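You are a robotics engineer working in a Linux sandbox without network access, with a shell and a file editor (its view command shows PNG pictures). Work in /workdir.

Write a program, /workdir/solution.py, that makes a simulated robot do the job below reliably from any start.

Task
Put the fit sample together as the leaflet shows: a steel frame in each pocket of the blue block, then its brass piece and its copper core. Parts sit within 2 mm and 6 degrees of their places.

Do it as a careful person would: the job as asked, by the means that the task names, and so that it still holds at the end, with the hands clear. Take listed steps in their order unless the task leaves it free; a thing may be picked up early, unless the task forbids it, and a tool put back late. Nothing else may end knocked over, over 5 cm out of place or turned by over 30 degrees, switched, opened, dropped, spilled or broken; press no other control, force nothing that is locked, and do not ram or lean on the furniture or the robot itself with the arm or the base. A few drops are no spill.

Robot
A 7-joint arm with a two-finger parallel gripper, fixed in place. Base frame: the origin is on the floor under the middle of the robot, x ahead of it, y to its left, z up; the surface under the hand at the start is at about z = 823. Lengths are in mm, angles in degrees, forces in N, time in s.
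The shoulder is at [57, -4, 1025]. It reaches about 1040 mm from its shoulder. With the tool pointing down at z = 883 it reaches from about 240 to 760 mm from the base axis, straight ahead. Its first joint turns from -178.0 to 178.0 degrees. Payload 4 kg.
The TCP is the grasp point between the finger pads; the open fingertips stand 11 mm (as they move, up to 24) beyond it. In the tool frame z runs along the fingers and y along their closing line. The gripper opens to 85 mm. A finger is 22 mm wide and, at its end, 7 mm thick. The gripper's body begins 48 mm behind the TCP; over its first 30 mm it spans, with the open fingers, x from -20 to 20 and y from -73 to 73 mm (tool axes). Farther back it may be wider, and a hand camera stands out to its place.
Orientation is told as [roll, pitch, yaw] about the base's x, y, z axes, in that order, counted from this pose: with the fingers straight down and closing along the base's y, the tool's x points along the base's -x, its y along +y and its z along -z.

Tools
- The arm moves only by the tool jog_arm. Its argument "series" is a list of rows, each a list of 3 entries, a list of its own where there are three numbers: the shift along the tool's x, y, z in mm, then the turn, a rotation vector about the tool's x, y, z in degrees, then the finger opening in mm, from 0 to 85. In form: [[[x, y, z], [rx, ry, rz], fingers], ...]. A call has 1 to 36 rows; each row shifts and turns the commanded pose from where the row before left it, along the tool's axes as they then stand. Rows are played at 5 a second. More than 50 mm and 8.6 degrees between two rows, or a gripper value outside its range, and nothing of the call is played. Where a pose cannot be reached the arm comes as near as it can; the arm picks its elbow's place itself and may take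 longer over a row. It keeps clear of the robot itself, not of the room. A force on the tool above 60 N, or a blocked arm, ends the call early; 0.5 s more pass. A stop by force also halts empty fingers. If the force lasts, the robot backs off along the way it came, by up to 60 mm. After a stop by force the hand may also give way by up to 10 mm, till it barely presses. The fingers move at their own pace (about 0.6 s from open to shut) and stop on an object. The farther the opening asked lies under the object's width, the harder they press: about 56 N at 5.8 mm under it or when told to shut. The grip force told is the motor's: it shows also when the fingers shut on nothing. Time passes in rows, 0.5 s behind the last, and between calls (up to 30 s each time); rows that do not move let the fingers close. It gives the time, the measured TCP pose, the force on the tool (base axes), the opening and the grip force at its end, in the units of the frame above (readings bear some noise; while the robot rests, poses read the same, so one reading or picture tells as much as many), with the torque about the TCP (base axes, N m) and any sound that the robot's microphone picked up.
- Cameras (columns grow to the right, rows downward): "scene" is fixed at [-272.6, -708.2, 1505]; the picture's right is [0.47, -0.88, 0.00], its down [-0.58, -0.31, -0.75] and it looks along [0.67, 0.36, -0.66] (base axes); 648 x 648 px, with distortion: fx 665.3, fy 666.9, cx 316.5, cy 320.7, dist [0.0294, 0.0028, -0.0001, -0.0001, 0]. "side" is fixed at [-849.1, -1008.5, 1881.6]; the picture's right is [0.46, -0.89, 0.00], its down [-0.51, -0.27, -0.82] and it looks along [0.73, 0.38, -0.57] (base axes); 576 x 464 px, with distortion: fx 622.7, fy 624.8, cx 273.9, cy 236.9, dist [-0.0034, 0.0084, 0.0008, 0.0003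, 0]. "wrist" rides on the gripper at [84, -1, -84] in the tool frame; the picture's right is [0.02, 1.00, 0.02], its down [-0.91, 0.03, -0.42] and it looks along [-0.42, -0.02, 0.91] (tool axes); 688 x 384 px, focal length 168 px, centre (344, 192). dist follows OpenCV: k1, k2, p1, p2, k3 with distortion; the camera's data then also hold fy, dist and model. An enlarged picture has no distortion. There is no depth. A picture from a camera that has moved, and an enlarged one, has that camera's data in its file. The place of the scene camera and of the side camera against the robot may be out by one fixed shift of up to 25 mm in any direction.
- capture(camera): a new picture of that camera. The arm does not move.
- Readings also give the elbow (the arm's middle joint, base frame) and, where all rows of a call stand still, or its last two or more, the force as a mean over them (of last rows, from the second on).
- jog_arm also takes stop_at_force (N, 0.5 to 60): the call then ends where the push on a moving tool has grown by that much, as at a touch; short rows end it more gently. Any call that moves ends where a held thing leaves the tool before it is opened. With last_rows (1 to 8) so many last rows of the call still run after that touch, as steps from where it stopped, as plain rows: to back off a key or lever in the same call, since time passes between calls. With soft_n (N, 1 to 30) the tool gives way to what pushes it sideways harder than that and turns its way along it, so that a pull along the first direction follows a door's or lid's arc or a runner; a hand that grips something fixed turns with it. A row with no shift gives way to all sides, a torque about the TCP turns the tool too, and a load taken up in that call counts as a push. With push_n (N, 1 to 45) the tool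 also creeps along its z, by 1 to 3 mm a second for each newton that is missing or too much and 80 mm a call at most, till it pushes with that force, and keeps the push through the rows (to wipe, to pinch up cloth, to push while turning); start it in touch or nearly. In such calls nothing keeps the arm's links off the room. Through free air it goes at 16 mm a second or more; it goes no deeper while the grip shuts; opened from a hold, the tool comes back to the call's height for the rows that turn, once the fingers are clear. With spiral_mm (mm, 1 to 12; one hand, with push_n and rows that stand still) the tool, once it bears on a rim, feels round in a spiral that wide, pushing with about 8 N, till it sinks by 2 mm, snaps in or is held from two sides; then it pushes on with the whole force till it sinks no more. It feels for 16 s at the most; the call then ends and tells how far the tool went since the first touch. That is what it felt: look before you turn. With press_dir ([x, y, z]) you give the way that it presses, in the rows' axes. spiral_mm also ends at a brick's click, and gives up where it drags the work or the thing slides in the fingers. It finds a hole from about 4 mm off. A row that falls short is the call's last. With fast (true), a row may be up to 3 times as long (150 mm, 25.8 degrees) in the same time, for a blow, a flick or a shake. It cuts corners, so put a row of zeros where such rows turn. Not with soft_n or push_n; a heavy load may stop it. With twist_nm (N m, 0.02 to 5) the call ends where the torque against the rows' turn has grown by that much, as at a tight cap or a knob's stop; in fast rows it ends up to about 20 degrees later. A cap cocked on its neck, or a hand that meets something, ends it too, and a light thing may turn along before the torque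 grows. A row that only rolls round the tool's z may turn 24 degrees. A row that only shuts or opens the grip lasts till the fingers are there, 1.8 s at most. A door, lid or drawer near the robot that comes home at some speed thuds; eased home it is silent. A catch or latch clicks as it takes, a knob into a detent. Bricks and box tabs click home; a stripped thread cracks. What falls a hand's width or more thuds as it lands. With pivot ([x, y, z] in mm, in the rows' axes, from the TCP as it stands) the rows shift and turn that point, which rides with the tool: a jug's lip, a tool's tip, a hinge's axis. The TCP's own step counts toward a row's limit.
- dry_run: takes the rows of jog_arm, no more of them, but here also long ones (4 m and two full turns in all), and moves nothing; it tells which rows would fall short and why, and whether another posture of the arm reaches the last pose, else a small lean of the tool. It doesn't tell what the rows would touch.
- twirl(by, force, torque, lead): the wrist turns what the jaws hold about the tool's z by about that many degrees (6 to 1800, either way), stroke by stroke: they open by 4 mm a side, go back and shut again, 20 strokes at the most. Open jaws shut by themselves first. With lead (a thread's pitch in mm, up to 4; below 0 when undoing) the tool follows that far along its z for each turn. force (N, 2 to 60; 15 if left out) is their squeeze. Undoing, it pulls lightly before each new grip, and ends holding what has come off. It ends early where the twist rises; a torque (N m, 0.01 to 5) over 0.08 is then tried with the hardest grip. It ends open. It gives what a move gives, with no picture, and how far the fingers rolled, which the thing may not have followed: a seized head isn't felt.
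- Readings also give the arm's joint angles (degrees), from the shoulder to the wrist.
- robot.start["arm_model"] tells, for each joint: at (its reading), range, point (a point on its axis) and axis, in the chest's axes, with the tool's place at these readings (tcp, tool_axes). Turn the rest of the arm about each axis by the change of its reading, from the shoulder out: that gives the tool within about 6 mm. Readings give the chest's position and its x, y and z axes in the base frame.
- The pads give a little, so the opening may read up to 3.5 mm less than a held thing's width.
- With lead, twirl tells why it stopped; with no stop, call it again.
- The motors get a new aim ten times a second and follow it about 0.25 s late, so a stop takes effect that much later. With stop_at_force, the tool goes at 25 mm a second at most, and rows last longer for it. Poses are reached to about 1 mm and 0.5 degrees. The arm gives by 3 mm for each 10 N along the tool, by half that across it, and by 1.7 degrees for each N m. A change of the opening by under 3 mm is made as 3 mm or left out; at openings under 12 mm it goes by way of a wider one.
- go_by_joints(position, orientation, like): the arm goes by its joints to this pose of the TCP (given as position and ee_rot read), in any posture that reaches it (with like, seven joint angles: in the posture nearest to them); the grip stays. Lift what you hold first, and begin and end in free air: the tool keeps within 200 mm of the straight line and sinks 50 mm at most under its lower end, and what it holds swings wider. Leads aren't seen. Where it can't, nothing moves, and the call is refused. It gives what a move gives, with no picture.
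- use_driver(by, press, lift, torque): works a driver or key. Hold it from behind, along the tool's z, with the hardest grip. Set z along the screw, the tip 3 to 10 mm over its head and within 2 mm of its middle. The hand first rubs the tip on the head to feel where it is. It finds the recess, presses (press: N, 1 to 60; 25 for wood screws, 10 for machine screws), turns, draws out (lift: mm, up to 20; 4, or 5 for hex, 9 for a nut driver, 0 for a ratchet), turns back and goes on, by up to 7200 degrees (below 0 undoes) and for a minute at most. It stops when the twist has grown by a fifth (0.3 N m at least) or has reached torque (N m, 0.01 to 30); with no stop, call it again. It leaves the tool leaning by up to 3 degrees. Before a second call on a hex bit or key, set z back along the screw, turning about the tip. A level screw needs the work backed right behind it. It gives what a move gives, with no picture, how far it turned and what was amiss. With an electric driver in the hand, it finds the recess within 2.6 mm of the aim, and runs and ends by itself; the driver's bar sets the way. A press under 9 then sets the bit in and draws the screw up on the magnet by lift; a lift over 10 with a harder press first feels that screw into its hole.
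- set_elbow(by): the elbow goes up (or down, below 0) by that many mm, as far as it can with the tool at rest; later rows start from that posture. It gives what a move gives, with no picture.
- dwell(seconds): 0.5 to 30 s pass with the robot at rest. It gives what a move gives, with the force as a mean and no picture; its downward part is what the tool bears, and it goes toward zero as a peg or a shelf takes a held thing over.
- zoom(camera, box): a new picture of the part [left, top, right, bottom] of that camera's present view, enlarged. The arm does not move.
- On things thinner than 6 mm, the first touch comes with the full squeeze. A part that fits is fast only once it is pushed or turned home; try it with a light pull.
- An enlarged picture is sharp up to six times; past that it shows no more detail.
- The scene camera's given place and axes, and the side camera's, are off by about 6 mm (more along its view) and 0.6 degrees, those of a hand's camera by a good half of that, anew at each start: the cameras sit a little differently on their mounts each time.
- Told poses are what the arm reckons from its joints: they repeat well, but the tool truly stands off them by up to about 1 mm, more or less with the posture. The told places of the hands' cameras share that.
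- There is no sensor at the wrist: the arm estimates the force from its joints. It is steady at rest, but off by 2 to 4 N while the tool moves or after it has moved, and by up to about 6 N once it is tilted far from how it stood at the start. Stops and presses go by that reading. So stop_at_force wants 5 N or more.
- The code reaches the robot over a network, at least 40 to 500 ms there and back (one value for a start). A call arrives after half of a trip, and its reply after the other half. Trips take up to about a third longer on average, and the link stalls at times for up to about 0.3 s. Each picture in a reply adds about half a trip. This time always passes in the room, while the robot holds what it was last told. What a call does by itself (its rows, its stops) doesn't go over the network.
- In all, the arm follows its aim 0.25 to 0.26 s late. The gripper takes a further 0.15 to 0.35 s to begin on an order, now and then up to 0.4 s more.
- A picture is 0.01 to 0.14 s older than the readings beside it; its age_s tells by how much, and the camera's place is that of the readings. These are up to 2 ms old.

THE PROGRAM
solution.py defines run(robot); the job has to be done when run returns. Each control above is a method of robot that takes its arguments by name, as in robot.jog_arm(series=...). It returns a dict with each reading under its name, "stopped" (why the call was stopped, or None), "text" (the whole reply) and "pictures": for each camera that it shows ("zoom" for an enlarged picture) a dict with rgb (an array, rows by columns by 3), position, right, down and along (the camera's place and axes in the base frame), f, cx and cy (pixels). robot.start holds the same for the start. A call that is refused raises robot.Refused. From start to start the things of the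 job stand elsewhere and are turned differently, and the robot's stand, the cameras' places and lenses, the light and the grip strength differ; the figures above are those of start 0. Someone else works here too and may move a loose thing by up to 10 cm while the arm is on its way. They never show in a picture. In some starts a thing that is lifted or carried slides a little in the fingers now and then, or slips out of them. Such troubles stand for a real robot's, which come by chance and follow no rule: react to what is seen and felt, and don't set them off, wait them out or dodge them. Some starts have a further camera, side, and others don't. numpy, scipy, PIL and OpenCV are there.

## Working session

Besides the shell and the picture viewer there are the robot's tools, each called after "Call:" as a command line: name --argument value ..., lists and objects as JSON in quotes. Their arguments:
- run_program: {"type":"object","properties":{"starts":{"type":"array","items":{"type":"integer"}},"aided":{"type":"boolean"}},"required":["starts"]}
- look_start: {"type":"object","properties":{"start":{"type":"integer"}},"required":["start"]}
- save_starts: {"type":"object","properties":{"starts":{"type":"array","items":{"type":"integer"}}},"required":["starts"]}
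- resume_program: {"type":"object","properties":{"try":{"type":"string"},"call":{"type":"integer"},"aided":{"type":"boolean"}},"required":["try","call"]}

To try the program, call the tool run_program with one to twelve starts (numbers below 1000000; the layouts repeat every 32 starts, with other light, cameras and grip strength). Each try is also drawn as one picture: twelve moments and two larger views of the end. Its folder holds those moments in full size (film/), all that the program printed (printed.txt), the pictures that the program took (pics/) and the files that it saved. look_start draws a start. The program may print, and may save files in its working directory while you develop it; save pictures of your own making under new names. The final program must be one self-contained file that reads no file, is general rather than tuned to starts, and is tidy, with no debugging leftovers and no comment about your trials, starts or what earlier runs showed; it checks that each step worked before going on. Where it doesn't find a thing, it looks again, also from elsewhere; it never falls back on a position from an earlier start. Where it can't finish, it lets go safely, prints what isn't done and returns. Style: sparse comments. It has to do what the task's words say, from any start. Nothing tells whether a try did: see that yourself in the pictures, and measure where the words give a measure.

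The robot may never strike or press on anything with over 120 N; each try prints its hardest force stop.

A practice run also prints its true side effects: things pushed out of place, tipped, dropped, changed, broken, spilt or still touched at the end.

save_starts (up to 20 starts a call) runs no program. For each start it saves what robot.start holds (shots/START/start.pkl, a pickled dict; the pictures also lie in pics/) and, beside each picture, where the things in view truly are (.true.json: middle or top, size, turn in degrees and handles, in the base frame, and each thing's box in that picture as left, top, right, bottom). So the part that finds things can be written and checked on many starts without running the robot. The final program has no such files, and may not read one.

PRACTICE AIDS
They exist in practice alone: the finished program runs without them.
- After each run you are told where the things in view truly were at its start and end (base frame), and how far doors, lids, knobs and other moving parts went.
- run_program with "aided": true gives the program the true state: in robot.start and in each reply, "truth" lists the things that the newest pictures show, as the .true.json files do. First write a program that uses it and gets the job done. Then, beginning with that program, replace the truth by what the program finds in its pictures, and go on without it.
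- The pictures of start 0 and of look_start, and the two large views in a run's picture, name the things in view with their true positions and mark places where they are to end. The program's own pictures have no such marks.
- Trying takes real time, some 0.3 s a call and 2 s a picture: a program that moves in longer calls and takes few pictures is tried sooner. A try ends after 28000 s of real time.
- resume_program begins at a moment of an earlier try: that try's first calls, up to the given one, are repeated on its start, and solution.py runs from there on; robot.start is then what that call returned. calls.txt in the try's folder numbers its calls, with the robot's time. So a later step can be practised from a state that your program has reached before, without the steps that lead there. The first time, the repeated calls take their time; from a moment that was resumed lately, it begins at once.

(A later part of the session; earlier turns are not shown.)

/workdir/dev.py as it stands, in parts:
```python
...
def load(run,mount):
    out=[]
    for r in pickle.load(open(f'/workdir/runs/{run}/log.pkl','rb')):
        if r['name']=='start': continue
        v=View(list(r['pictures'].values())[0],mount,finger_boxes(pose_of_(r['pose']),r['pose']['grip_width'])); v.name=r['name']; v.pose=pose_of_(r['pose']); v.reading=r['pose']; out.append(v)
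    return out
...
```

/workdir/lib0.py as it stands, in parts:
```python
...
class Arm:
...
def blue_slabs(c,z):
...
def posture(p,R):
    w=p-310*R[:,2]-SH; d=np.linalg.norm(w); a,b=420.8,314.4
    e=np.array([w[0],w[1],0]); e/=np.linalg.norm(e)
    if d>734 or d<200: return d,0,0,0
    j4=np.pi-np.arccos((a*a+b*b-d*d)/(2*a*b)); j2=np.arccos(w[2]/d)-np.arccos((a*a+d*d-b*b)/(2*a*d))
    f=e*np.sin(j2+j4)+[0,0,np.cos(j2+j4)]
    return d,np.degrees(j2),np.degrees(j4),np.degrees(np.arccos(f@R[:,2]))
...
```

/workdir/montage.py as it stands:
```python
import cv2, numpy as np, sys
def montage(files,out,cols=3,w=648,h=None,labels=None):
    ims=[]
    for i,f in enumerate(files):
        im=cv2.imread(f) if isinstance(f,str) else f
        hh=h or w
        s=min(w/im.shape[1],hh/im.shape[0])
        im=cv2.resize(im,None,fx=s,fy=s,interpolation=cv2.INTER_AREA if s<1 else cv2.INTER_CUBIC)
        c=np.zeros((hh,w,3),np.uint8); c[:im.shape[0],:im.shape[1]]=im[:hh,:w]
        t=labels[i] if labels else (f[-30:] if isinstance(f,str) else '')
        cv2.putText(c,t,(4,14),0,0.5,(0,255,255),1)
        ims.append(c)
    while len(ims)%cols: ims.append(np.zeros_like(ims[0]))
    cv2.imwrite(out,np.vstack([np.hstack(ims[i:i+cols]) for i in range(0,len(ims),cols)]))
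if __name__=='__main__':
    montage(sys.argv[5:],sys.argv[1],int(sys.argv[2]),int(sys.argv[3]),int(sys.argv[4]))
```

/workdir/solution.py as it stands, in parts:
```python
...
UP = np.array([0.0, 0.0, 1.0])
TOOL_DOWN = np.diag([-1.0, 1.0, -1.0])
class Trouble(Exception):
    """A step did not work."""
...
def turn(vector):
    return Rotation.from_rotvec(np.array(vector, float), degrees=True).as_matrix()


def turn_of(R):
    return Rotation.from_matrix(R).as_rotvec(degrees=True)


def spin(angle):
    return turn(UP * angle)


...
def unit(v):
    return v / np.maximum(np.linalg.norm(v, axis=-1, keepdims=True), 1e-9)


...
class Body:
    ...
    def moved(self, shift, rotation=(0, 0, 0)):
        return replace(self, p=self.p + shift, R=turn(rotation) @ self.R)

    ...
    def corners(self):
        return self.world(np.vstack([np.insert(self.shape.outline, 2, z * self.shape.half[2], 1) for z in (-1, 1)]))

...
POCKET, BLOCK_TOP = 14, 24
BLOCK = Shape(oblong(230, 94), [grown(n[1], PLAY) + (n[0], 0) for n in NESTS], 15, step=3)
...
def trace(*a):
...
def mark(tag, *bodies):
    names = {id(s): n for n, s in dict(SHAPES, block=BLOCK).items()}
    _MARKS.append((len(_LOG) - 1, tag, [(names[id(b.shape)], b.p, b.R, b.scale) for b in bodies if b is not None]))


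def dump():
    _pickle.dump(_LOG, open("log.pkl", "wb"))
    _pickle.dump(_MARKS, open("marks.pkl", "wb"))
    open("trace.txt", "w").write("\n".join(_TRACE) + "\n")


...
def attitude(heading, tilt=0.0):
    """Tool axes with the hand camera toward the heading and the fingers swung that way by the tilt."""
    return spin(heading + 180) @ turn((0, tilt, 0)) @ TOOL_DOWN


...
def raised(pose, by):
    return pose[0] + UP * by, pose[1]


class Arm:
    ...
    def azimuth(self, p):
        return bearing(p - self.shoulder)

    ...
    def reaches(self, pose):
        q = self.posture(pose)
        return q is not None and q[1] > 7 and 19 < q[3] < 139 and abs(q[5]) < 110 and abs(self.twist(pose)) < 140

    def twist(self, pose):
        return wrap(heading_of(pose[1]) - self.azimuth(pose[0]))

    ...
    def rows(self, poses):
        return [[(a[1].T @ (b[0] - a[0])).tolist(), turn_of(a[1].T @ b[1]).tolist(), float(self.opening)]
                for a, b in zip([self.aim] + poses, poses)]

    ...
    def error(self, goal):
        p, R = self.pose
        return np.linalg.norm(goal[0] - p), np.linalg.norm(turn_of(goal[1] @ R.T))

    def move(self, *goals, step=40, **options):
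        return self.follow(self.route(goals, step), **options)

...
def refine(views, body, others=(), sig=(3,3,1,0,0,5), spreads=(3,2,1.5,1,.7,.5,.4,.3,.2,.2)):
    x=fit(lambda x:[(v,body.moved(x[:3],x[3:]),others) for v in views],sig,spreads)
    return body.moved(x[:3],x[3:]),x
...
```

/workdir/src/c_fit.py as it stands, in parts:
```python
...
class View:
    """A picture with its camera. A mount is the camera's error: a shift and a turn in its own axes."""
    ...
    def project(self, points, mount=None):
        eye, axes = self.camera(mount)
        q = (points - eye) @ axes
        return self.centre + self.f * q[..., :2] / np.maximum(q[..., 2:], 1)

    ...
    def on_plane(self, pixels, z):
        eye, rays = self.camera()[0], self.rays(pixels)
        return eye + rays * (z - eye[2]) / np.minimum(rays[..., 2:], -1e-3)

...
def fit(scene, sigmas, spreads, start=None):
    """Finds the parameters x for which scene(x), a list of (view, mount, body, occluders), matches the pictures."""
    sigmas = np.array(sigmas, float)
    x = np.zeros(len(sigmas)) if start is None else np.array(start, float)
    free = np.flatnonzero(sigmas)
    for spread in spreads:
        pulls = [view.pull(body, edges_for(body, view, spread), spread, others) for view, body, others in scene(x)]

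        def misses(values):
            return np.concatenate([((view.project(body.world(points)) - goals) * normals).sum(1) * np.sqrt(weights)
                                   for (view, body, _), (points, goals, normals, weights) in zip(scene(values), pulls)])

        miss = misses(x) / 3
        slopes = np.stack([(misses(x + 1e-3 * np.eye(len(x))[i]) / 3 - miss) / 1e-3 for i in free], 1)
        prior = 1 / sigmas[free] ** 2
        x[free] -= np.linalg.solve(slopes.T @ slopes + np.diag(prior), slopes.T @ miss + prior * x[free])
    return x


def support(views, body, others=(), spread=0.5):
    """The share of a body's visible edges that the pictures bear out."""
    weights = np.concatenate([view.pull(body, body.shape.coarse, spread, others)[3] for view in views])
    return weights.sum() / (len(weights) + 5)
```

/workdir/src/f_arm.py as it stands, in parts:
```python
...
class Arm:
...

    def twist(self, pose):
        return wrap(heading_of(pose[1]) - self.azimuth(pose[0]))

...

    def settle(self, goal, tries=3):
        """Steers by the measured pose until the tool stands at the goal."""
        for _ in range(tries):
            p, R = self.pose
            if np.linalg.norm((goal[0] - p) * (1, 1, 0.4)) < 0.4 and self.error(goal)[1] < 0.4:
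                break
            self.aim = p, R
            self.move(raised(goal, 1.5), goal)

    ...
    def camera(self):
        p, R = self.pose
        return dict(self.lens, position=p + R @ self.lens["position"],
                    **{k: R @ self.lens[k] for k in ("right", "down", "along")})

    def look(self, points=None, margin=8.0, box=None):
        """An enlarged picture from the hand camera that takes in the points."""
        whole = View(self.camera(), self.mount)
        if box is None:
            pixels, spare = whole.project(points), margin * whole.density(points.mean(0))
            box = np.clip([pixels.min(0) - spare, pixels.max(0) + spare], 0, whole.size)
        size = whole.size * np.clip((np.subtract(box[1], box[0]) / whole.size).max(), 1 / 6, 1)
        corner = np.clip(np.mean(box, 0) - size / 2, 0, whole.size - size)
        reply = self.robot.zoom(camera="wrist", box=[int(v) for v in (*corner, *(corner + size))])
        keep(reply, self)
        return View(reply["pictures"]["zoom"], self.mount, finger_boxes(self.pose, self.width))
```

View /workdir/my/sv1.png

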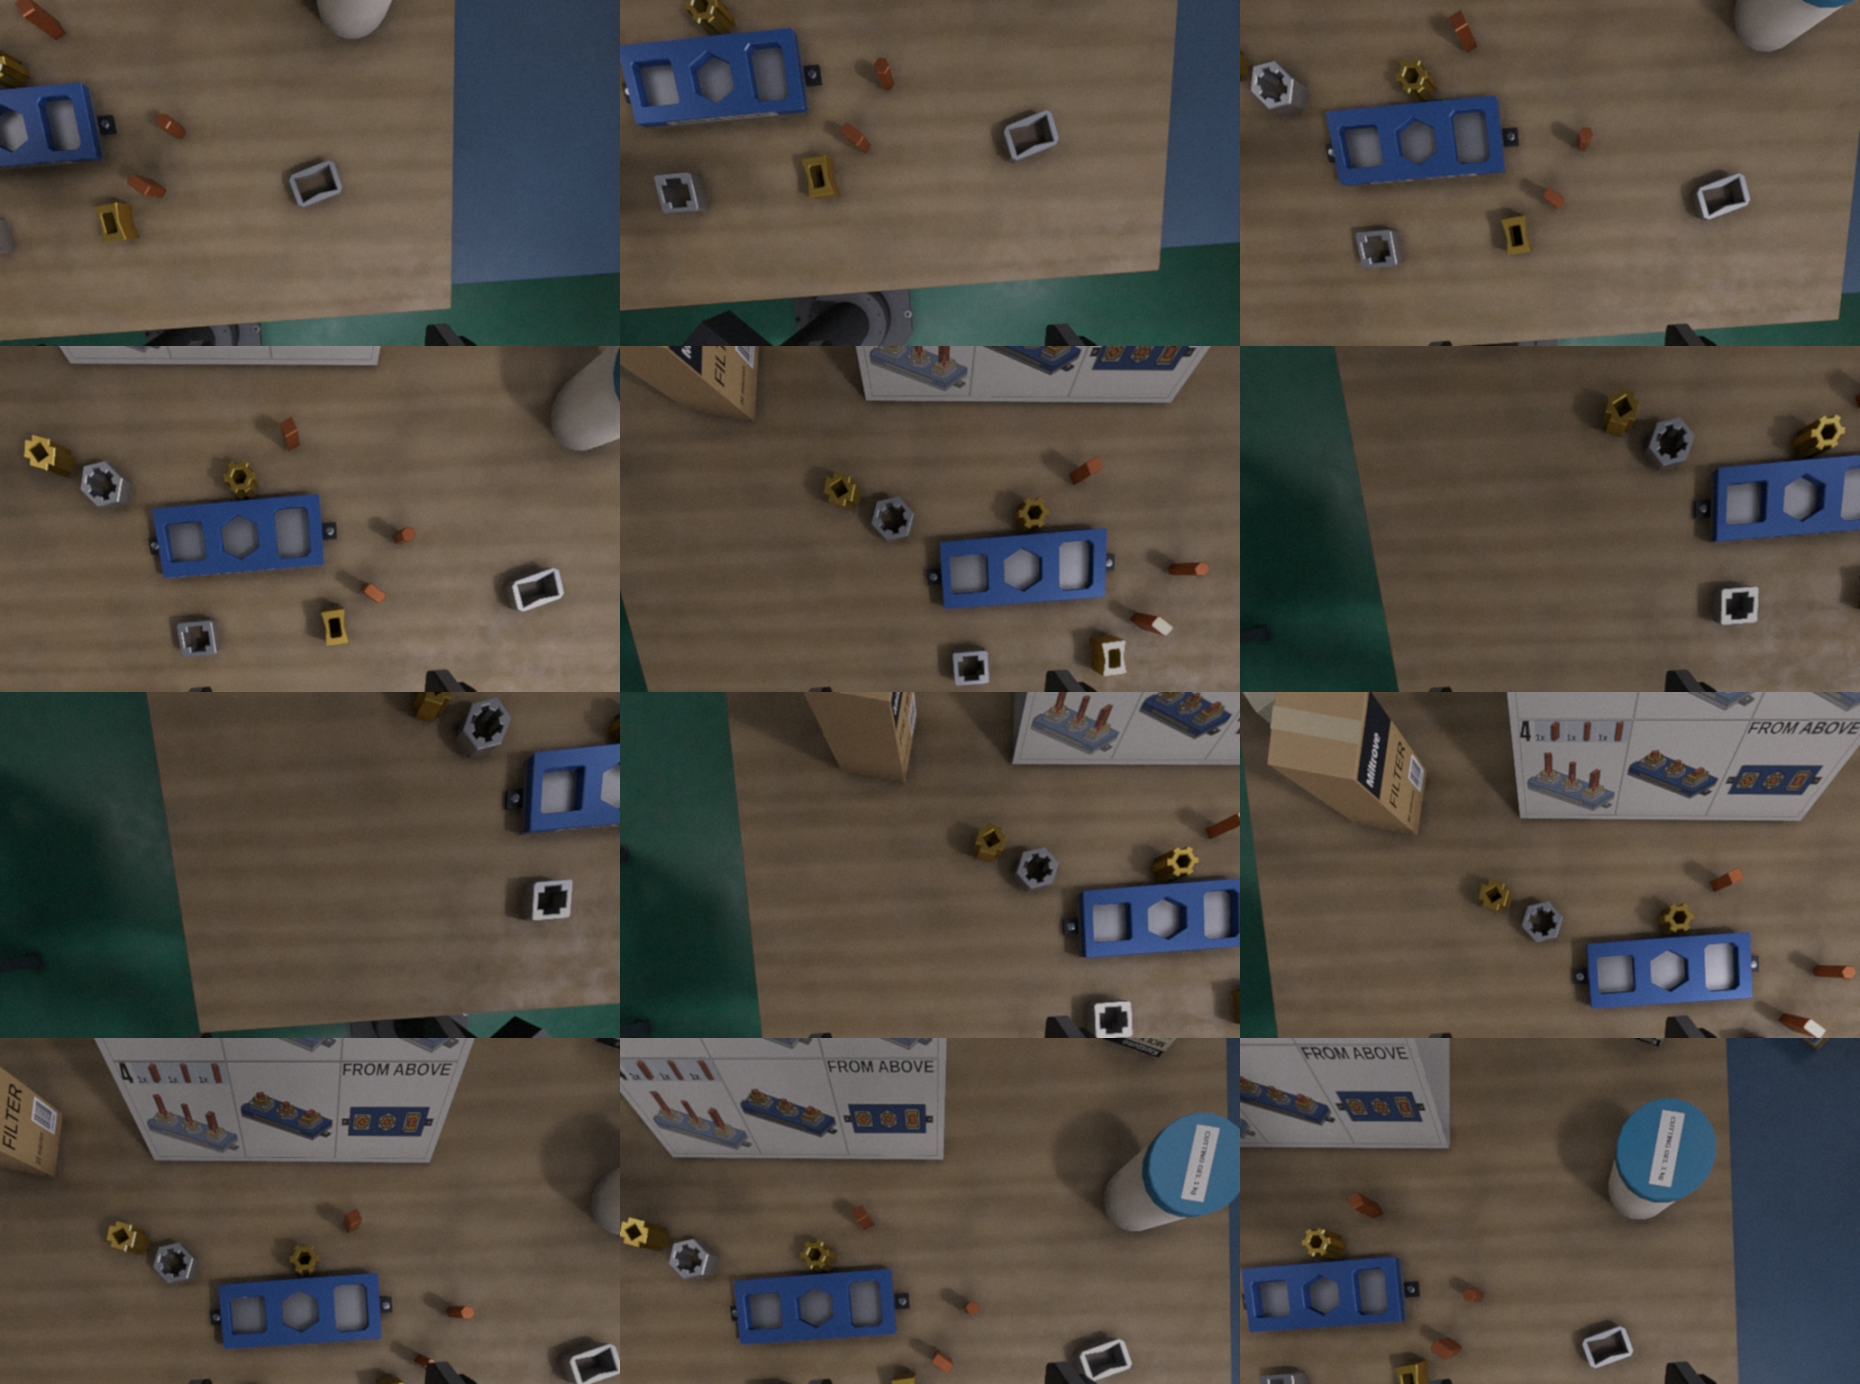

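```bash
cd /workdir && cat > t2.py <<'E'
from dev import *
s=pickle.load(open('shots/0/start.pkl','rb'))
class Rb: start=s
arm=Arm(Rb)
m=s['arm_model']
def fk(q):
    p=np.array(m['tcp']); R=np.array(m['tool_axes']).T
    for i in range(6,-1,-1):
        T=turn(np.array(m['axis'][i])*(q[i]-m['at'][i])); o=np.array(m['point'][i])
        p=o+T@(p-o); R=T@R
    return p+s['chest position'],R
print(arm.links,arm.shoulder)
for p,h,t in [((400,-300,1000),-40,0),((400,-300,1000),30,0),((400,-300,1000),-40,30),((600,-300,900),40,30),((600,-300,900),-120,-20),((300,-200,900),-40,35)]:
    pose=(np.array(p,float),attitude(h,t)); q=arm.posture(pose); P,R=fk(q)
    print(q,P-p,turn_of(R@pose[1].T),arm.twist(pose),arm.reaches(pose))
E
python t2.py
cat > exp2.py <<'E'
def run(robot):
    try: work(robot)
    finally: dump()
def ee(R): return Rotation.from_matrix(R@TOOL_DOWN).as_euler('xyz',True).tolist()
def work(robot):
    arm=Arm(robot); T={t['name']:t for t in robot.start['truth']}
    z0=T['square frame']['foot_top_z'][0]
    o=blue_slabs(robot.start['pictures']['scene'],z0+22)[0]; B=np.array([*o[1],z0+20.]); az=arm.azimuth(B)
    trace(robot.start)
    def gj(pose):
        q=arm.posture(pose)
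        try:
            r=robot.go_by_joints(position=pose[0].tolist(),orientation=ee(pose[1]),like=q.tolist())
        except robot.Refused as e:
            trace('refused',e); return
        arm.reading=r; arm.aim=pose
        trace('gj',q,r,arm.pose[0]-pose[0],arm.error(pose)); 
    p=arm.pose[0]+UP*30
    gj((p,attitude(arm.azimuth(p))))
    trace(arm.reading['text'])
    gj((B+UP*300,attitude(az)))
    arm.move((B+UP*200,attitude(az+100)))
    for by in (30,100):
        r=robot.set_elbow(by=by); arm.reading=r; trace('elbow',r,r['elbow'],arm.error(arm.aim))
    arm.move((B+UP*200,attitude(az-100)))
    gj(arm.aim); gj(arm.aim)
    arm.move(raised(arm.aim,-50))
    gj((B+UP*150,attitude(az,30)))
    gj((B+UP*150+[100,100,0],attitude(az+60)))
    gj((B+UP*150+[-100,-100,0],attitude(az-60)))
    arm.move((B+UP*150+[100,100,0],attitude(az+60)))
    arm.move((B+UP*150+[-100,-100,0],attitude(az-60)))
    arm.move((B+UP*150+[100,100,0],attitude(az+60)))
    trace(robot.dry_run(series=arm.rows([(B+UP*150+[100,100,0]+[400,0,0],attitude(az+60))]))['text'])
    trace(robot.dry_run(series=arm.rows([(B+UP*150,attitude(az+60))]))['text'])
E
(cat src/*.py; sed -n '/^def rays/,/^SH=/p' lib0.py; cat exp2.py) > solution.py
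```

```text
[420.8  314.43 309.5 ] [  60.2    0.  1024.8]
[-41.44  21.93   0.    87.71  -0.    70.36   1.44] [0.77 1.05 0.03] [-0.    0.   -0.01] 1.4403917147265304 True
[-41.44  21.93   0.    87.71   0.    70.36  71.44] [0.75 1.06 0.03] [-0.  0. -0.] 71.44039171472656 True
[-42.19   5.17   0.   118.83  -2.49  26.03   4.13] [0.8  1.03 0.04] [-0.  0. -0.] 1.4403917147265304 False
[-43.48  46.13   0.    72.04 -33.99  62.69  99.67] [0.8  0.89 0.26] [-0.  0. -0.] 69.06361541974033 True
[-38.82  50.9    0.    57.53 -20.41  75.68 -75.37] [0.71 0.98 0.2 ] [-0.  0. -0.] -90.9363845802597 True
[-39.6    2.37   0.   155.72  -1.   -13.09   0.65] [0.8  1.08 0.04] [-0.  0.  0.] -0.17093547805544063 False
```

Call:
run_program --starts '[15]' --aided true

```text
start 15: the program ran to its end; ended at 51 s after 17 calls; force stops 0; side effects: none; picture: runs/010_start15/film.png
truly, at the start (base frame, mm): square frame middle [347.0, -7.0, 693.0], turned -101.0 degrees; cross piece middle [686.0, -313.0, 698.0], turned -9.0 degrees; square core middle [533.0, -283.0, 704.0], turned 95.0 degrees; hexagon frame middle [694.0, -120.0, 693.0], turned 136.0 degrees; splined piece middle [419.0, -266.0, 698.0], turned -139.0 degrees; hexagon core middle [619.0, -344.0, 704.0], turned 146.0 degrees; oblong frame middle [359.0, -454.0, 693.0], turned -168.0 degrees; waisted piece middle [417.0, 64.0, 698.0], turned -174.0 degrees; oblong core middle [703.0, 158.0, 704.0], turned 26.0 degrees
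truly, at the end (base frame, mm): square frame middle [347.0, -7.0, 693.0], turned -101.0 degrees; cross piece middle [686.0, -313.0, 698.0], turned -9.0 degrees; square core middle [533.0, -283.0, 704.0], turned 95.0 degrees; hexagon frame middle [694.0, -120.0, 693.0], turned 136.0 degrees; splined piece middle [419.0, -266.0, 698.0], turned -139.0 degrees; hexagon core middle [619.0, -344.0, 704.0], turned 146.0 degrees; oblong frame middle [359.0, -454.0, 693.0], turned -168.0 degrees; waisted piece middle [417.0, 64.0, 698.0], turned -174.0 degrees; oblong core middle [703.0, 158.0, 704.0], turned 26.0 degrees; leaflet middle [893.0, -104.0, 796.0], turned -102.0 degrees
```

```bash
cd /workdir && cat runs/010_start15/trace.txt
```

```text
t0.0 F[0.0, 0.0, 0.0] T[0.0, 0.0, 0.0] w85.1 g0.0 q[-48, 14, 2, 104, -1, 62, -130]  {'arm_model': {'at': [-47.47, 14.02, 2.45, 103.95, -0.66, 62.02, -129.83], 'range': [[-175.0, 175.0], [-126.0, 126.0], [-175.0, 175.0], [2.0, 145.0], [-175.0, 175.0], [-117.0, 117.0], [-175.0, 175.0]], 'point': [[60.0, 0.0, -128.4], [56.0, -3.6, 0.0], [85.8, -45.5, 204.1], [125.1, -79.0, 408.2], [247.9, -216.2, 310.4], [308.0, -287.9, 260.7], [308.2, -287.9, 93.2]], 'axis': [[0.0, 0.0, 1.0], [0.7369, 0.676, 0.0], [-0.1638, 0.1786, -0.9702], [0.7643, 0.6448, -0.0104], [-0.5658, 0.6782, 0.4689], [0.7678, 0.6407, -0.0001], [-0.0001, 0.0003, 1.0]], 'slides': [False, False, False, False, False, False, False], 'tcp': [308.2, -287.9, -48.8], 'tool_axes': [[-1.0, -0.0003, -0.0001], [-0.0003, 1.0, -0.0003], [0.0001, -0.0003, -1.0]]}}
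gj [-49.2   12.28   0.   100.28   0.    67.45   0.  ] t7.3 F[0.2, 2.0, -0.1] T[-0.13, 0.08, -0.08] w85.1 g0.1 q[-50, 12, -2, 100, 1, 67, -1]   [ 0.   0.1 -0.3] (0.316227766016784, 0.36156786512823824)
clock: 7.3
position: [308.1, -287.6, 1005.6]
ee_rot: [0.3, 0.0, 130.6]
contact_force: [0.2, 2.0, -0.1]
ft_torque: [-0.13, 0.08, -0.08]
grip_width: 85.1
grasp_force: 0.1
joint angles: [-50.4, 12.3, -1.5, 100.3, 0.6, 67.4, -0.6]
elbow: [113.0, -72.9, 1435.8]
chest position: [-0.1, -0.2, 1024.8]
chest axes: [[1.0, 0.0, 0.0], [0.0, 1.0, 0.0], [0.0, 0.0, 1.0]]
gj [-15.67  24.93   0.    82.82  -0.    72.24  -0.  ] t9.7 F[-0.2, -0.7, -0.4] T[0.23, -0.15, -0.07] w85.1 g0.0 q[-16, 25, 0, 83, 0, 72, 0]   [ 0.3 -0.2  0. ] (0.36055512754635477, 0.3179189196402757)
jog 13 {} [ 519. -129.  901.] [0.2 0.3 0. ] 0.16 t12.8 F[-0.3, 1.3, 1.4] T[-0.16, -0.09, -0.08] w85.1 g0.2 q[-30, 33, -23, 92, 15, 58, 87]  
elbow t14.2 F[-0.1, 0.8, 1.4] T[-0.06, -0.08, -0.07] w85.1 g0.1 q[-22, 32, -10, 93, 6, 56, 94]  {'out of reach, approached as far as the arm can': 'row 1'} [260.1, -87.9, 1384.2] (0.28284271247464315, 0.25665933252041756)
elbow t15.0 F[-0.2, 0.5, 1.5] T[-0.02, -0.09, -0.07] w85.1 g0.0 q[-22, 32, -10, 93, 6, 56, 94]  {'out of reach, approached as far as the arm can': 'row 1'} [260.1, -87.9, 1384.2] (0.3000000000000303, 0.25665933252041756)
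jog 25 {} [ 519. -129.  901.] [ 0.4 -0.4 -0.3] 0.12 t20.6 F[-1.0, 1.8, -0.6] T[-0.22, -0.21, -0.05] w85.1 g0.0 q[11, 36, 43, 94, -27, 61, -76]  
gj [ -15.67   30.88    0.     93.05   -0.     56.07 -100.  ] t23.3 F[-0.8, 1.9, -0.5] T[-0.28, -0.25, -0.26] w85.1 g0.1 q[-16, 31, 0, 93, 0, 56, -100]   [ 0.2 -0.5  0.1] (0.5477225575051868, 0.2133142982555814)
gj [ -15.67   30.88    0.     93.05   -0.     56.07 -100.  ] t24.1 F[-0.8, 1.7, -0.5] T[-0.23, -0.25, -0.26] w85.1 g0.1 q[-16, 31, 0, 93, 0, 56, -100]   [ 0.1 -0.4  0.1] (0.4242640687119446, 0.265215761372139)
jog 2 {} [ 519. -129.  851.] [ 0.4  0.2 -0.2] 0.28 t25.0 F[-0.5, 0.6, -0.3] T[0.03, -0.06, -0.16] w85.1 g0.1 q[-16, 35, 0, 96, 0, 48, -99]  
gj [-15.67  26.2    0.   128.11  -0.    -4.32   0.  ] t30.8 F[-1.2, 1.0, 0.4] T[-0.12, -0.15, -0.15] w85.1 g0.0 q[-16, 26, 0, 128, -5, -4, 5]   [ 0.   0.3 -0.4] (0.4999999999999886, 0.21998380998713438)
gj [-2.95 44.14  0.   77.8  -0.   58.06 47.28] t34.7 F[-1.6, 0.6, -1.6] T[-0.08, -0.27, -0.1] w85.1 g0.0 q[-4, 44, -1, 78, 1, 58, 47]   [-0.4 -0.5  0.4] (0.7549834435270509, 0.10327903853208063)
gj [-32.51  29.97   0.   106.74  -0.    43.29 -43.17] t40.0 F[0.1, 1.4, -0.7] T[0.01, 0.1, -0.16] w85.1 g0.0 q[-32, 30, 1, 107, -1, 43, -42]   [ 0.2  0.  -0.5] (0.5385164807134462, 0.1437743480338149)
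jog 15 {} [619. -29. 851.] [-0.2  0.6 -0.1] 0.33 t43.5 F[-0.5, -1.2, -0.4] T[0.29, -0.1, -0.05] w85.1 g0.1 q[-18, 48, -29, 77, 24, 62, 30]  
jog 15 {} [ 419. -229.  851.] [-0.3  0.2  0. ] 0.38 t47.1 F[-0.4, 1.0, 0.2] T[-0.05, -0.03, 0.01] w85.1 g0.0 q[-32, 30, 2, 107, -1, 43, -42]  
jog 15 {} [619. -29. 851.] [ 0.2  0.5 -0.4] 0.35 t50.6 F[-0.7, -0.7, -0.3] T[0.14, -0.08, -0.14] w85.1 g0.0 q[-18, 48, -29, 77, 24, 61, 30]  
would fall short: row 1 (row 1: joint 4 at its end (1 is at the shoulder); short by 235.0 mm and 0.0 degrees; no clear posture reaches the last pose from here)
every row is in reach
```

```bash
cd /workdir && python - <<'E'
import pickle,numpy as np
for i in range(32):
    s=pickle.load(open(f'shots/{i}/start.pkl','rb')); w=s['pictures'].get('wrist')
    from scipy.spatial.transform import Rotation
    R=Rotation.from_euler('xyz',s['ee_rot'],True).as_matrix()@np.diag([-1.,1,-1])
    print(i,list(s['pictures']),w and (w['f'],w['rgb'].shape,np.round(R.T@(w['position']-s['position'])),np.round(R.T@w['along'],2)))
T=pickle.load(open('my/truth.pkl','rb'))
from collections import defaultdict
D=defaultdict(list)
for s in T:
    for n,t in T[s].items(): D[n].append(t.get('size'))
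for n in D: print(n,len(D[n]),np.min(D[n],0),np.max(D[n],0))
E
```

```text
0 ['scene', 'wrist', 'side'] (168.4, (384, 688, 3), array([ 83.,  -1., -83.]), array([-0.42, -0.02,  0.91]))
1 ['scene', 'wrist', 'side'] (202.2, (384, 688, 3), array([ 77.,  -0., -84.]), array([-0.43, -0.03,  0.9 ]))
2 ['scene', 'wrist', 'side'] (182.8, (384, 688, 3), array([ 77.,   3., -80.]), array([-0.48,  0.04,  0.88]))
3 ['scene', 'wrist', 'side'] (188.5, (384, 688, 3), array([ 78.,  -5., -79.]), array([-0.39,  0.05,  0.92]))
4 ['scene', 'wrist', 'side'] (192.6, (384, 688, 3), array([ 83.,   3., -84.]), array([-0.37,  0.02,  0.93]))
5 ['scene', 'wrist', 'side'] (198.4, (384, 688, 3), array([ 74.,  -2., -80.]), array([-0.48, -0.03,  0.87]))
6 ['scene', 'wrist', 'side'] (178.9, (384, 688, 3), array([ 82.,  -6., -85.]), array([-0.41,  0.02,  0.91]))
7 ['scene', 'wrist', 'side'] (169.7, (384, 688, 3), array([ 85.,  -3., -85.]), array([-0.46,  0.04,  0.89]))
8 ['scene', 'wrist', 'side'] (165.6, (384, 688, 3), array([ 76.,  -1., -81.]), array([-0.36, -0.04,  0.93]))
9 ['scene', 'wrist', 'side'] (200.5, (384, 688, 3), array([ 79.,   3., -83.]), array([-0.48, -0.04,  0.88]))
10 ['scene', 'wrist', 'side'] (204.2, (384, 688, 3), array([ 81.,  -3., -80.]), array([-0.37,  0.04,  0.93]))
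11 ['scene', 'wrist', 'side'] (177.5, (384, 688, 3), array([ 82.,   5., -78.]), array([-0.51,  0.  ,  0.86]))
12 ['scene', 'wrist', 'side'] (186.6, (384, 688, 3), array([ 73.,   6., -78.]), array([-0.41, -0.05,  0.91]))
13 ['scene', 'wrist', 'side'] (173.4, (384, 688, 3), array([ 76.,  -4., -80.]), array([-0.48, -0.01,  0.87]))
14 ['scene', 'wrist', 'side'] (175.6, (384, 688, 3), array([ 78.,  -1., -80.]), array([-0.49,  0.01,  0.87]))
15 ['scene', 'wrist', 'side'] (184.7, (384, 688, 3), array([ 80.,  -0., -84.]), array([-0.39, -0.01,  0.92]))
16 ['scene', 'wrist', 'side'] (182.9, (384, 688, 3), array([ 75.,   6., -84.]), array([-0.44, -0.01,  0.9 ]))
17 ['scene', 'wrist', 'side'] (206.6, (384, 688, 3), array([ 81.,   1., -83.]), array([-0.51,  0.05,  0.86]))
18 ['scene', 'wrist', 'side'] (167.1, (384, 688, 3), array([ 77.,   1., -83.]), array([-0.47, -0.06,  0.88]))
19 ['scene', 'wrist', 'side'] (166.6, (384, 688, 3), array([ 80.,   0., -82.]), array([-0.38,  0.03,  0.93]))
20 ['scene', 'wrist', 'side'] (184.3, (384, 688, 3), array([ 83.,   4., -81.]), array([-0.39,  0.05,  0.92]))
21 ['scene', 'wrist', 'side'] (169.8, (384, 688, 3), array([ 75.,  -2., -83.]), array([-0.42,  0.  ,  0.91]))
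22 ['scene', 'wrist', 'side'] (203.4, (384, 688, 3), array([ 78.,   1., -78.]), array([-0.45,  0.01,  0.89]))
23 ['scene', 'wrist', 'side'] (176.6, (384, 688, 3), array([ 80.,  -1., -81.]), array([-0.5 , -0.07,  0.86]))
24 ['scene', 'wrist', 'side'] (176.9, (384, 688, 3), array([ 77.,  -5., -84.]), array([-0.38, -0.04,  0.92]))
25 ['scene', 'wrist', 'side'] (178.2, (384, 688, 3), array([ 85.,  -4., -84.]), array([-0.43,  0.02,  0.9 ]))
26 ['scene', 'wrist', 'side'] (186.7, (384, 688, 3), array([ 79.,   4., -84.]), array([-0.4 ,  0.04,  0.92]))
27 ['scene', 'wrist', 'side'] (201.0, (384, 688, 3), array([ 79.,   3., -84.]), array([-0.42,  0.03,  0.91]))
28 ['scene', 'wrist', 'side'] (165.6, (384, 688, 3), array([ 80.,   1., -80.]), array([-0.37, -0.06,  0.93]))
29 ['scene', 'wrist', 'side'] (202.8, (384, 688, 3), array([ 83.,  -4., -84.]), array([-0.41,  0.05,  0.91]))
30 ['scene', 'wrist', 'side'] (182.6, (384, 688, 3), array([ 77.,   6., -80.]), array([-0.49,  0.05,  0.87]))
31 ['scene', 'wrist', 'side'] (183.5, (384, 688, 3), array([ 77.,   5., -80.]), array([-0.39,  0.02,  0.92]))
square frame 32 [45. 45. 21.] [54. 54. 32.]
cross piece 32 [33. 33. 30.] [40. 40. 46.]
square core 32 [21. 21. 40.] [25. 25. 61.]
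hexagon frame 32 [45. 53. 21.] [54. 63. 32.]
splined piece 32 [35. 34. 30.] [42. 41. 46.]
hexagon core 32 [17. 15. 40.] [21. 18. 61.]
oblong frame 32 [40. 58. 21.] [48. 69. 32.]
waisted piece 32 [30. 44. 30.] [36. 52. 46.]
oblong core 32 [14. 24. 40.] [17. 29. 61.]
filter carton 4 [ 94.  94. 140.] [106. 106. 159.]
way oil bottle 5 [ 67.  67. 180.] [ 75.  75. 200.]
large round billet 4 [129. 129. 129.] [146. 146. 146.]
mixing beaker 1 [ 79.  77. 122.] [ 79.  77. 122.]
skimmings cup 1 [75. 73. 93.] [75. 73. 93.]
cutting gel tub 4 [109. 109. 105.] [115. 115. 111.]
leaflet 2 [406. 168. 225.] [415. 192. 242.]
```

```bash
cd /workdir && python - <<'E'
import re
s=open('src/f_arm.py').read()
s=s.replace('''    def twist(self, pose):''','''    def within_reach(self, pose):
        """The pose, slid toward or away from the robot as far as the arm needs."""
        outward = spin(self.azimuth(pose[0]))[:, 0]
        slid = ((pose[0] + outward * by, pose[1]) for by in sorted(range(-400, 401, 10), key=abs))
        return next((other for other in slid if self.reaches(other)), None)

    def vantage(self, target, heading, tilt, z):
        """A pose at height z from which the camera sees the target clear of the fingers."""
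        R = attitude(heading, tilt)
        sight, lens = attitude(heading, tilt - 12)[:, 2], R @ self.lens["position"]
        return self.within_reach((target - lens + sight * (z + lens[2] - target[2]) / sight[2], R))

    def twist(self, pose):''')
s=s.replace('''    def settle(self''','''    def swing(self, pose):
        """Goes to a pose through free air by the joints, ending with the elbow up."""
        angles = Rotation.from_matrix(pose[1] @ TOOL_DOWN).as_euler("xyz", True)
        try:
            self.reading = self.robot.go_by_joints(position=pose[0].tolist(), orientation=angles.tolist(),
                                                   like=self.posture(pose).tolist())
        except self.robot.Refused as refusal:
            trace("refused", refusal)
            return self.move(pose)
        shift, angle = self.error(pose)
        trace("swing", pose[0], self.pose[0] - pose[0], round(angle, 2), self.reading)
        self.aim = pose if shift < 1.5 and angle < 0.7 else self.pose
        return not self.reading["stopped"] and shift < 6 and angle < 3

    def settle(self''')
s=s.replace('''    def look(self, points=None, margin=8.0, box=None):
        """An enlarged picture from the hand camera that takes in the points."""
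        whole = View(self.camera(), self.mount)
        if box is None:
            pixels''','''    def look(self, points=None, margin=8.0):
        """An enlarged picture from the hand camera that takes in the points, or else all ahead of the fingers."""
        whole = View(self.camera(), self.mount)
        if points is None:
            tips = whole.project(self.pose[0] + self.pose[1] @ (0, 0, 11))
            box = (whole.centre[0], 0), (whole.centre[0], tips[1])
        else:
            pixels''')
open('src/f_arm.py','w').write(s)
s=open('src/c_fit.py').read()
s=s.replace("(view, mount, body, occluders)","(view, body, occluders)")
s+='''def refine(views, body, others=(), sigmas=(3, 3, 1, 0, 0, 5), spread=3.0):
    """The body shifted and turned onto its edges in the pictures."""
    x = fit(lambda x: [(view, body.moved(x[:3], x[3:]), others) for view in views], sigmas, narrowing(spread))
    return body.moved(x[:3], x[3:])


def narrowing(spread):
    return np.append(np.geomspace(spread, 0.2, int(np.log(spread / 0.2) / 0.3) + 2), 0.2)


'''
open('src/c_fit.py','w').write(s)
E
cat > src/d_find.py <<'E'
# ---------------------------------------------------------------- finding things

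def blue_slab(view, z):
    """The middle and direction of the block in a picture, taking its top to be at height z; None if it isn't there."""
    hsv = cv2.cvtColor(cv2.GaussianBlur(view.rgb, (0, 0), 0.8), cv2.COLOR_RGB2HSV)
    contours, tree = cv2.findContours(cv2.inRange(hsv, (98, 80, 35), (125, 255, 255)), cv2.RETR_CCOMP,
                                      cv2.CHAIN_APPROX_NONE)
    flat = {i: view.on_plane(c[:, 0], z)[:, :2].astype(np.float32) for i, c in enumerate(contours) if len(c) > 15}
    least, best = 1.9, None
    for i, outline in flat.items():
        middle, (a, b), angle = cv2.minAreaRect(outline)
        if a < b:
            a, b, angle = b, a, angle + 90
        if tree[0, i, 3] >= 0 or b < 20:
            continue
        pockets = sum(tree[0, j, 3] == i and 0.02 < cv2.contourArea(hole) / (a * b) < 0.2 for j, hole in flat.items())
        misfit = (3 * abs(np.log(a / 232)) + 3 * abs(np.log(a / b / 2.35)) + 0.35 * abs(pockets - 3)
                  + 2 * (1 - cv2.contourArea(outline) / (a * b)))
        if misfit < least:
            least, best = misfit, (np.append(middle, z), angle)
    trace("slab", least, best)
    return best


def meeting_point(eyes, targets):
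    across = [np.eye(3) - np.outer(ray, ray) for ray in unit(np.subtract(targets, eyes))]
    return np.linalg.solve(sum(across), sum(m @ eye for m, eye in zip(across, eyes)))


def fit_block(views, block, mount, spread, others=(), mount_free=True):
    """Fits the block's place and size and, with it, the mount that the views share."""
    def scene(x):
        mount[:] = x[6:]
        body = replace(block.moved(x[:3], UP * x[3]), scale=block.scale + x[[4, 4, 5]])
        return [(view, body, others) for view in views]

    sigmas = [20, 20, 20, 5, 0.1, 0.1] + [5 * mount_free] * 3 + [0.5 * mount_free] * 3
    return scene(fit(scene, sigmas, np.repeat(narrowing(spread), 2), np.append(np.zeros(6), mount)))[0][1]


E
cat > src/g_scene.py <<'E'
# ---------------------------------------------------------------- the workplace

class Bench:
    def __init__(self, robot):
        self.robot, self.arm = robot, Arm(robot)
        self.block, self.parts = None, {}

    @property
    def table(self):
        return self.block.top - BLOCK_TOP * self.block.scale[2]

    def sight_block(self, z):
        arm = self.arm
        for picture in self.robot.start["pictures"].values():
            slab = blue_slab(View(picture), z - 325)
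            if slab and 250 < np.linalg.norm((slab[0] - arm.shoulder)[:2]) < 900:
                yield slab[0]
        for azimuth in (-40, 0, 40, -80, 80):
            yield np.append((arm.shoulder + 520 * spin(azimuth)[:, 0])[:2], z - 325)

    def find_block(self):
        arm = self.arm
        z = arm.pose[0][2] + 50
        arm.move(raised(arm.aim, 50))
        for place in self.sight_block(z):
            views, slabs = [], []
            for side in (-90, 90):
                arm.swing(arm.vantage(place, arm.azimuth(place) + side, 35, z))
                views.append(arm.look())
                slabs.append(blue_slab(views[-1], place[2]))
            if all(slabs):
                place = meeting_point([view.camera()[0] for view in views], [slab[0] for slab in slabs])
                if self.measure_block(place, slabs[0][1]):
                    return
        raise Trouble("the blue block was not found")

    def measure_block(self, place, direction):
        arm, views = self.arm, []
        for side, tilt in ((90, 40), (105, 5), (0, 5), (-105, 5), (-90, 40)):
            arm.swing(arm.vantage(place, arm.azimuth(place) + side, tilt, place[2] + 250))
            views.append(arm.look(Body(BLOCK, place, spin(direction), np.ones(3)).corners(), 25))
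        guesses = [Body(BLOCK, place - 4 * UP, spin(direction + way), np.array([0.96, 0.96, 1])) for way in (0, 180)]
        fits = [fit_block(views[1:4], guess, arm.mount, 7, mount_free=False) for guess in guesses]
        trace("ways", place, [(b.p, b.scale, support(views, b, spread=2)) for b in fits])
        self.block = fit_block(views, max(fits, key=lambda b: support(views, b, spread=2)), arm.mount, 5)
        trace("block", self.block.p, self.block.scale, arm.mount, self.table, support(views, self.block))
        mark("block", self.block)
        self.block_views = views
        return support(views, self.block) > 0.5

    def survey(self):
        arm, views = self.arm, []
        radius, azimuth = np.linalg.norm((self.block.p - arm.shoulder)[:2]), arm.azimuth(self.block.p)
        for side, outward in ((-1, -130), (1, 70)):
            for swing in side * np.linspace(-52, 52, 8):
                R = attitude(azimuth + swing + 90 * side, 10)
                p = arm.shoulder + (radius + outward) * spin(azimuth + swing)[:, 0] - R @ arm.lens["position"]
                arm.swing(arm.within_reach((np.append(p[:2], self.table + 330), R)))
                views.append(arm.look())
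        return views


E
cat > exp3.py <<'E'
def run(robot):
    try:
        b=Bench(robot); b.find_block(); b.survey()
        T={t['name']:t for r in [robot.start]+_LOG for t in r['truth']}
        print(b.table-T['square frame']['foot_top_z'][0], b.block.scale[2]-T['square core']['size'][2]/50, b.arm.reading['clock'])
    finally: dump()
E
cat src/*.py exp3.py > solution.py
```

```text
(no output)
```

Call:
run_program --starts '[0,1,22]' --aided true

```text
start 0: the program ran to its end; ended at 88 s after 47 calls; force stops 0; side effects: none; picture: runs/011_start0/film.png
truly, at the start (base frame, mm): square frame middle [463.0, -451.0, 838.0], turned 135.0 degrees; cross piece middle [298.0, -672.0, 844.0], turned 43.0 degrees; square core middle [622.0, -147.0, 851.0], turned 44.0 degrees; hexagon frame middle [163.0, -481.0, 838.0], turned 143.0 degrees; splined piece middle [499.0, -286.0, 844.0], turned -52.0 degrees; hexagon core middle [259.0, -575.0, 851.0], turned 160.0 degrees; oblong frame middle [358.0, -303.0, 838.0], turned -136.0 degrees; waisted piece middle [32.0, -520.0, 844.0], turned -153.0 degrees; oblong core middle [453.0, -515.0, 851.0], turned -97.0 degrees; filter carton middle [448.0, -105.0, 902.0], turned -143.0 degrees
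truly, at the end (base frame, mm): square frame middle [463.0, -451.0, 838.0], turned 135.0 degrees; cross piece middle [298.0, -672.0, 844.0], turned 43.0 degrees; square core middle [622.0, -147.0, 851.0], turned 44.0 degrees; hexagon frame middle [163.0, -481.0, 838.0], turned 143.0 degrees; splined piece middle [499.0, -286.0, 844.0], turned -52.0 degrees; hexagon core middle [259.0, -575.0, 851.0], turned 160.0 degrees; oblong frame middle [358.0, -303.0, 838.0], turned -136.0 degrees; waisted piece middle [32.0, -520.0, 844.0], turned -153.0 degrees; oblong core middle [453.0, -515.0, 851.0], turned -97.0 degrees; filter carton middle [448.0, -105.0, 902.0], turned -143.0 degrees
0.6976536816346197 -0.03518746660934724 87.5

start 1: the program ran to its end; ended at 86 s after 47 calls; force stops 0; side effects: none; picture: runs/011_start1/film.png
truly, at the start (base frame, mm): square frame middle [297.0, -256.0, 725.0], turned 138.0 degrees; cross piece middle [596.0, -314.0, 730.0], turned 118.0 degrees; square core middle [377.0, -549.0, 736.0], turned 25.0 degrees; hexagon frame middle [523.0, -334.0, 725.0], turned -34.0 degrees; splined piece middle [390.0, -466.0, 730.0], turned 167.0 degrees; hexagon core middle [181.0, -562.0, 736.0], turned 96.0 degrees; oblong frame middle [-8.0, -640.0, 725.0], turned -26.0 degrees; waisted piece middle [163.0, -409.0, 730.0], turned 52.0 degrees; oblong core middle [158.0, -480.0, 736.0], turned 97.0 degrees
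truly, at the end (base frame, mm): square frame middle [297.0, -256.0, 725.0], turned 138.0 degrees; cross piece middle [596.0, -314.0, 730.0], turned 118.0 degrees; square core middle [377.0, -549.0, 736.0], turned 25.0 degrees; hexagon frame middle [523.0, -334.0, 725.0], turned -34.0 degrees; splined piece middle [390.0, -466.0, 730.0], turned 167.0 degrees; hexagon core middle [181.0, -562.0, 736.0], turned 96.0 degrees; oblong frame middle [-8.0, -640.0, 725.0], turned -26.0 degrees; waisted piece middle [163.0, -409.0, 730.0], turned 52.0 degrees; oblong core middle [158.0, -480.0, 736.0], turned 97.0 degrees; filter carton middle [812.0, -314.0, 782.0], turned 123.0 degrees
0.28239745192649934 -0.0013043117995041875 85.5

start 22: the program ran to its end; ended at 77 s after 47 calls; force stops 0; side effects: none; picture: runs/011_start22/film.png
truly, at the start (base frame, mm): square frame middle [623.0, -275.0, 696.0], turned 131.0 degrees; cross piece middle [465.0, -760.0, 702.0], turned -121.0 degrees; square core middle [365.0, -535.0, 707.0], turned 75.0 degrees; hexagon frame middle [682.0, -49.0, 696.0], turned 169.0 degrees; splined piece middle [331.0, -376.0, 702.0], turned 91.0 degrees; hexagon core middle [402.0, -600.0, 707.0], turned 149.0 degrees; oblong frame middle [549.0, -483.0, 696.0], turned -45.0 degrees; waisted piece middle [812.0, -226.0, 702.0], turned -53.0 degrees; oblong core middle [476.0, -149.0, 707.0], turned 81.0 degrees
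truly, at the end (base frame, mm): square frame middle [623.0, -275.0, 696.0], turned 131.0 degrees; cross piece middle [465.0, -760.0, 702.0], turned -121.0 degrees; square core middle [365.0, -535.0, 707.0], turned 75.0 degrees; hexagon frame middle [682.0, -49.0, 696.0], turned 169.0 degrees; splined piece middle [331.0, -376.0, 702.0], turned 91.0 degrees; hexagon core middle [402.0, -600.0, 707.0], turned 149.0 degrees; oblong frame middle [549.0, -483.0, 696.0], turned -45.0 degrees; waisted piece middle [812.0, -226.0, 702.0], turned -53.0 degrees; oblong core middle [476.0, -149.0, 707.0], turned 81.0 degrees; filter carton middle [944.0, -70.0, 764.0], turned 103.0 degrees
-0.7074082514531028 -0.001703091359394504 76.4
```

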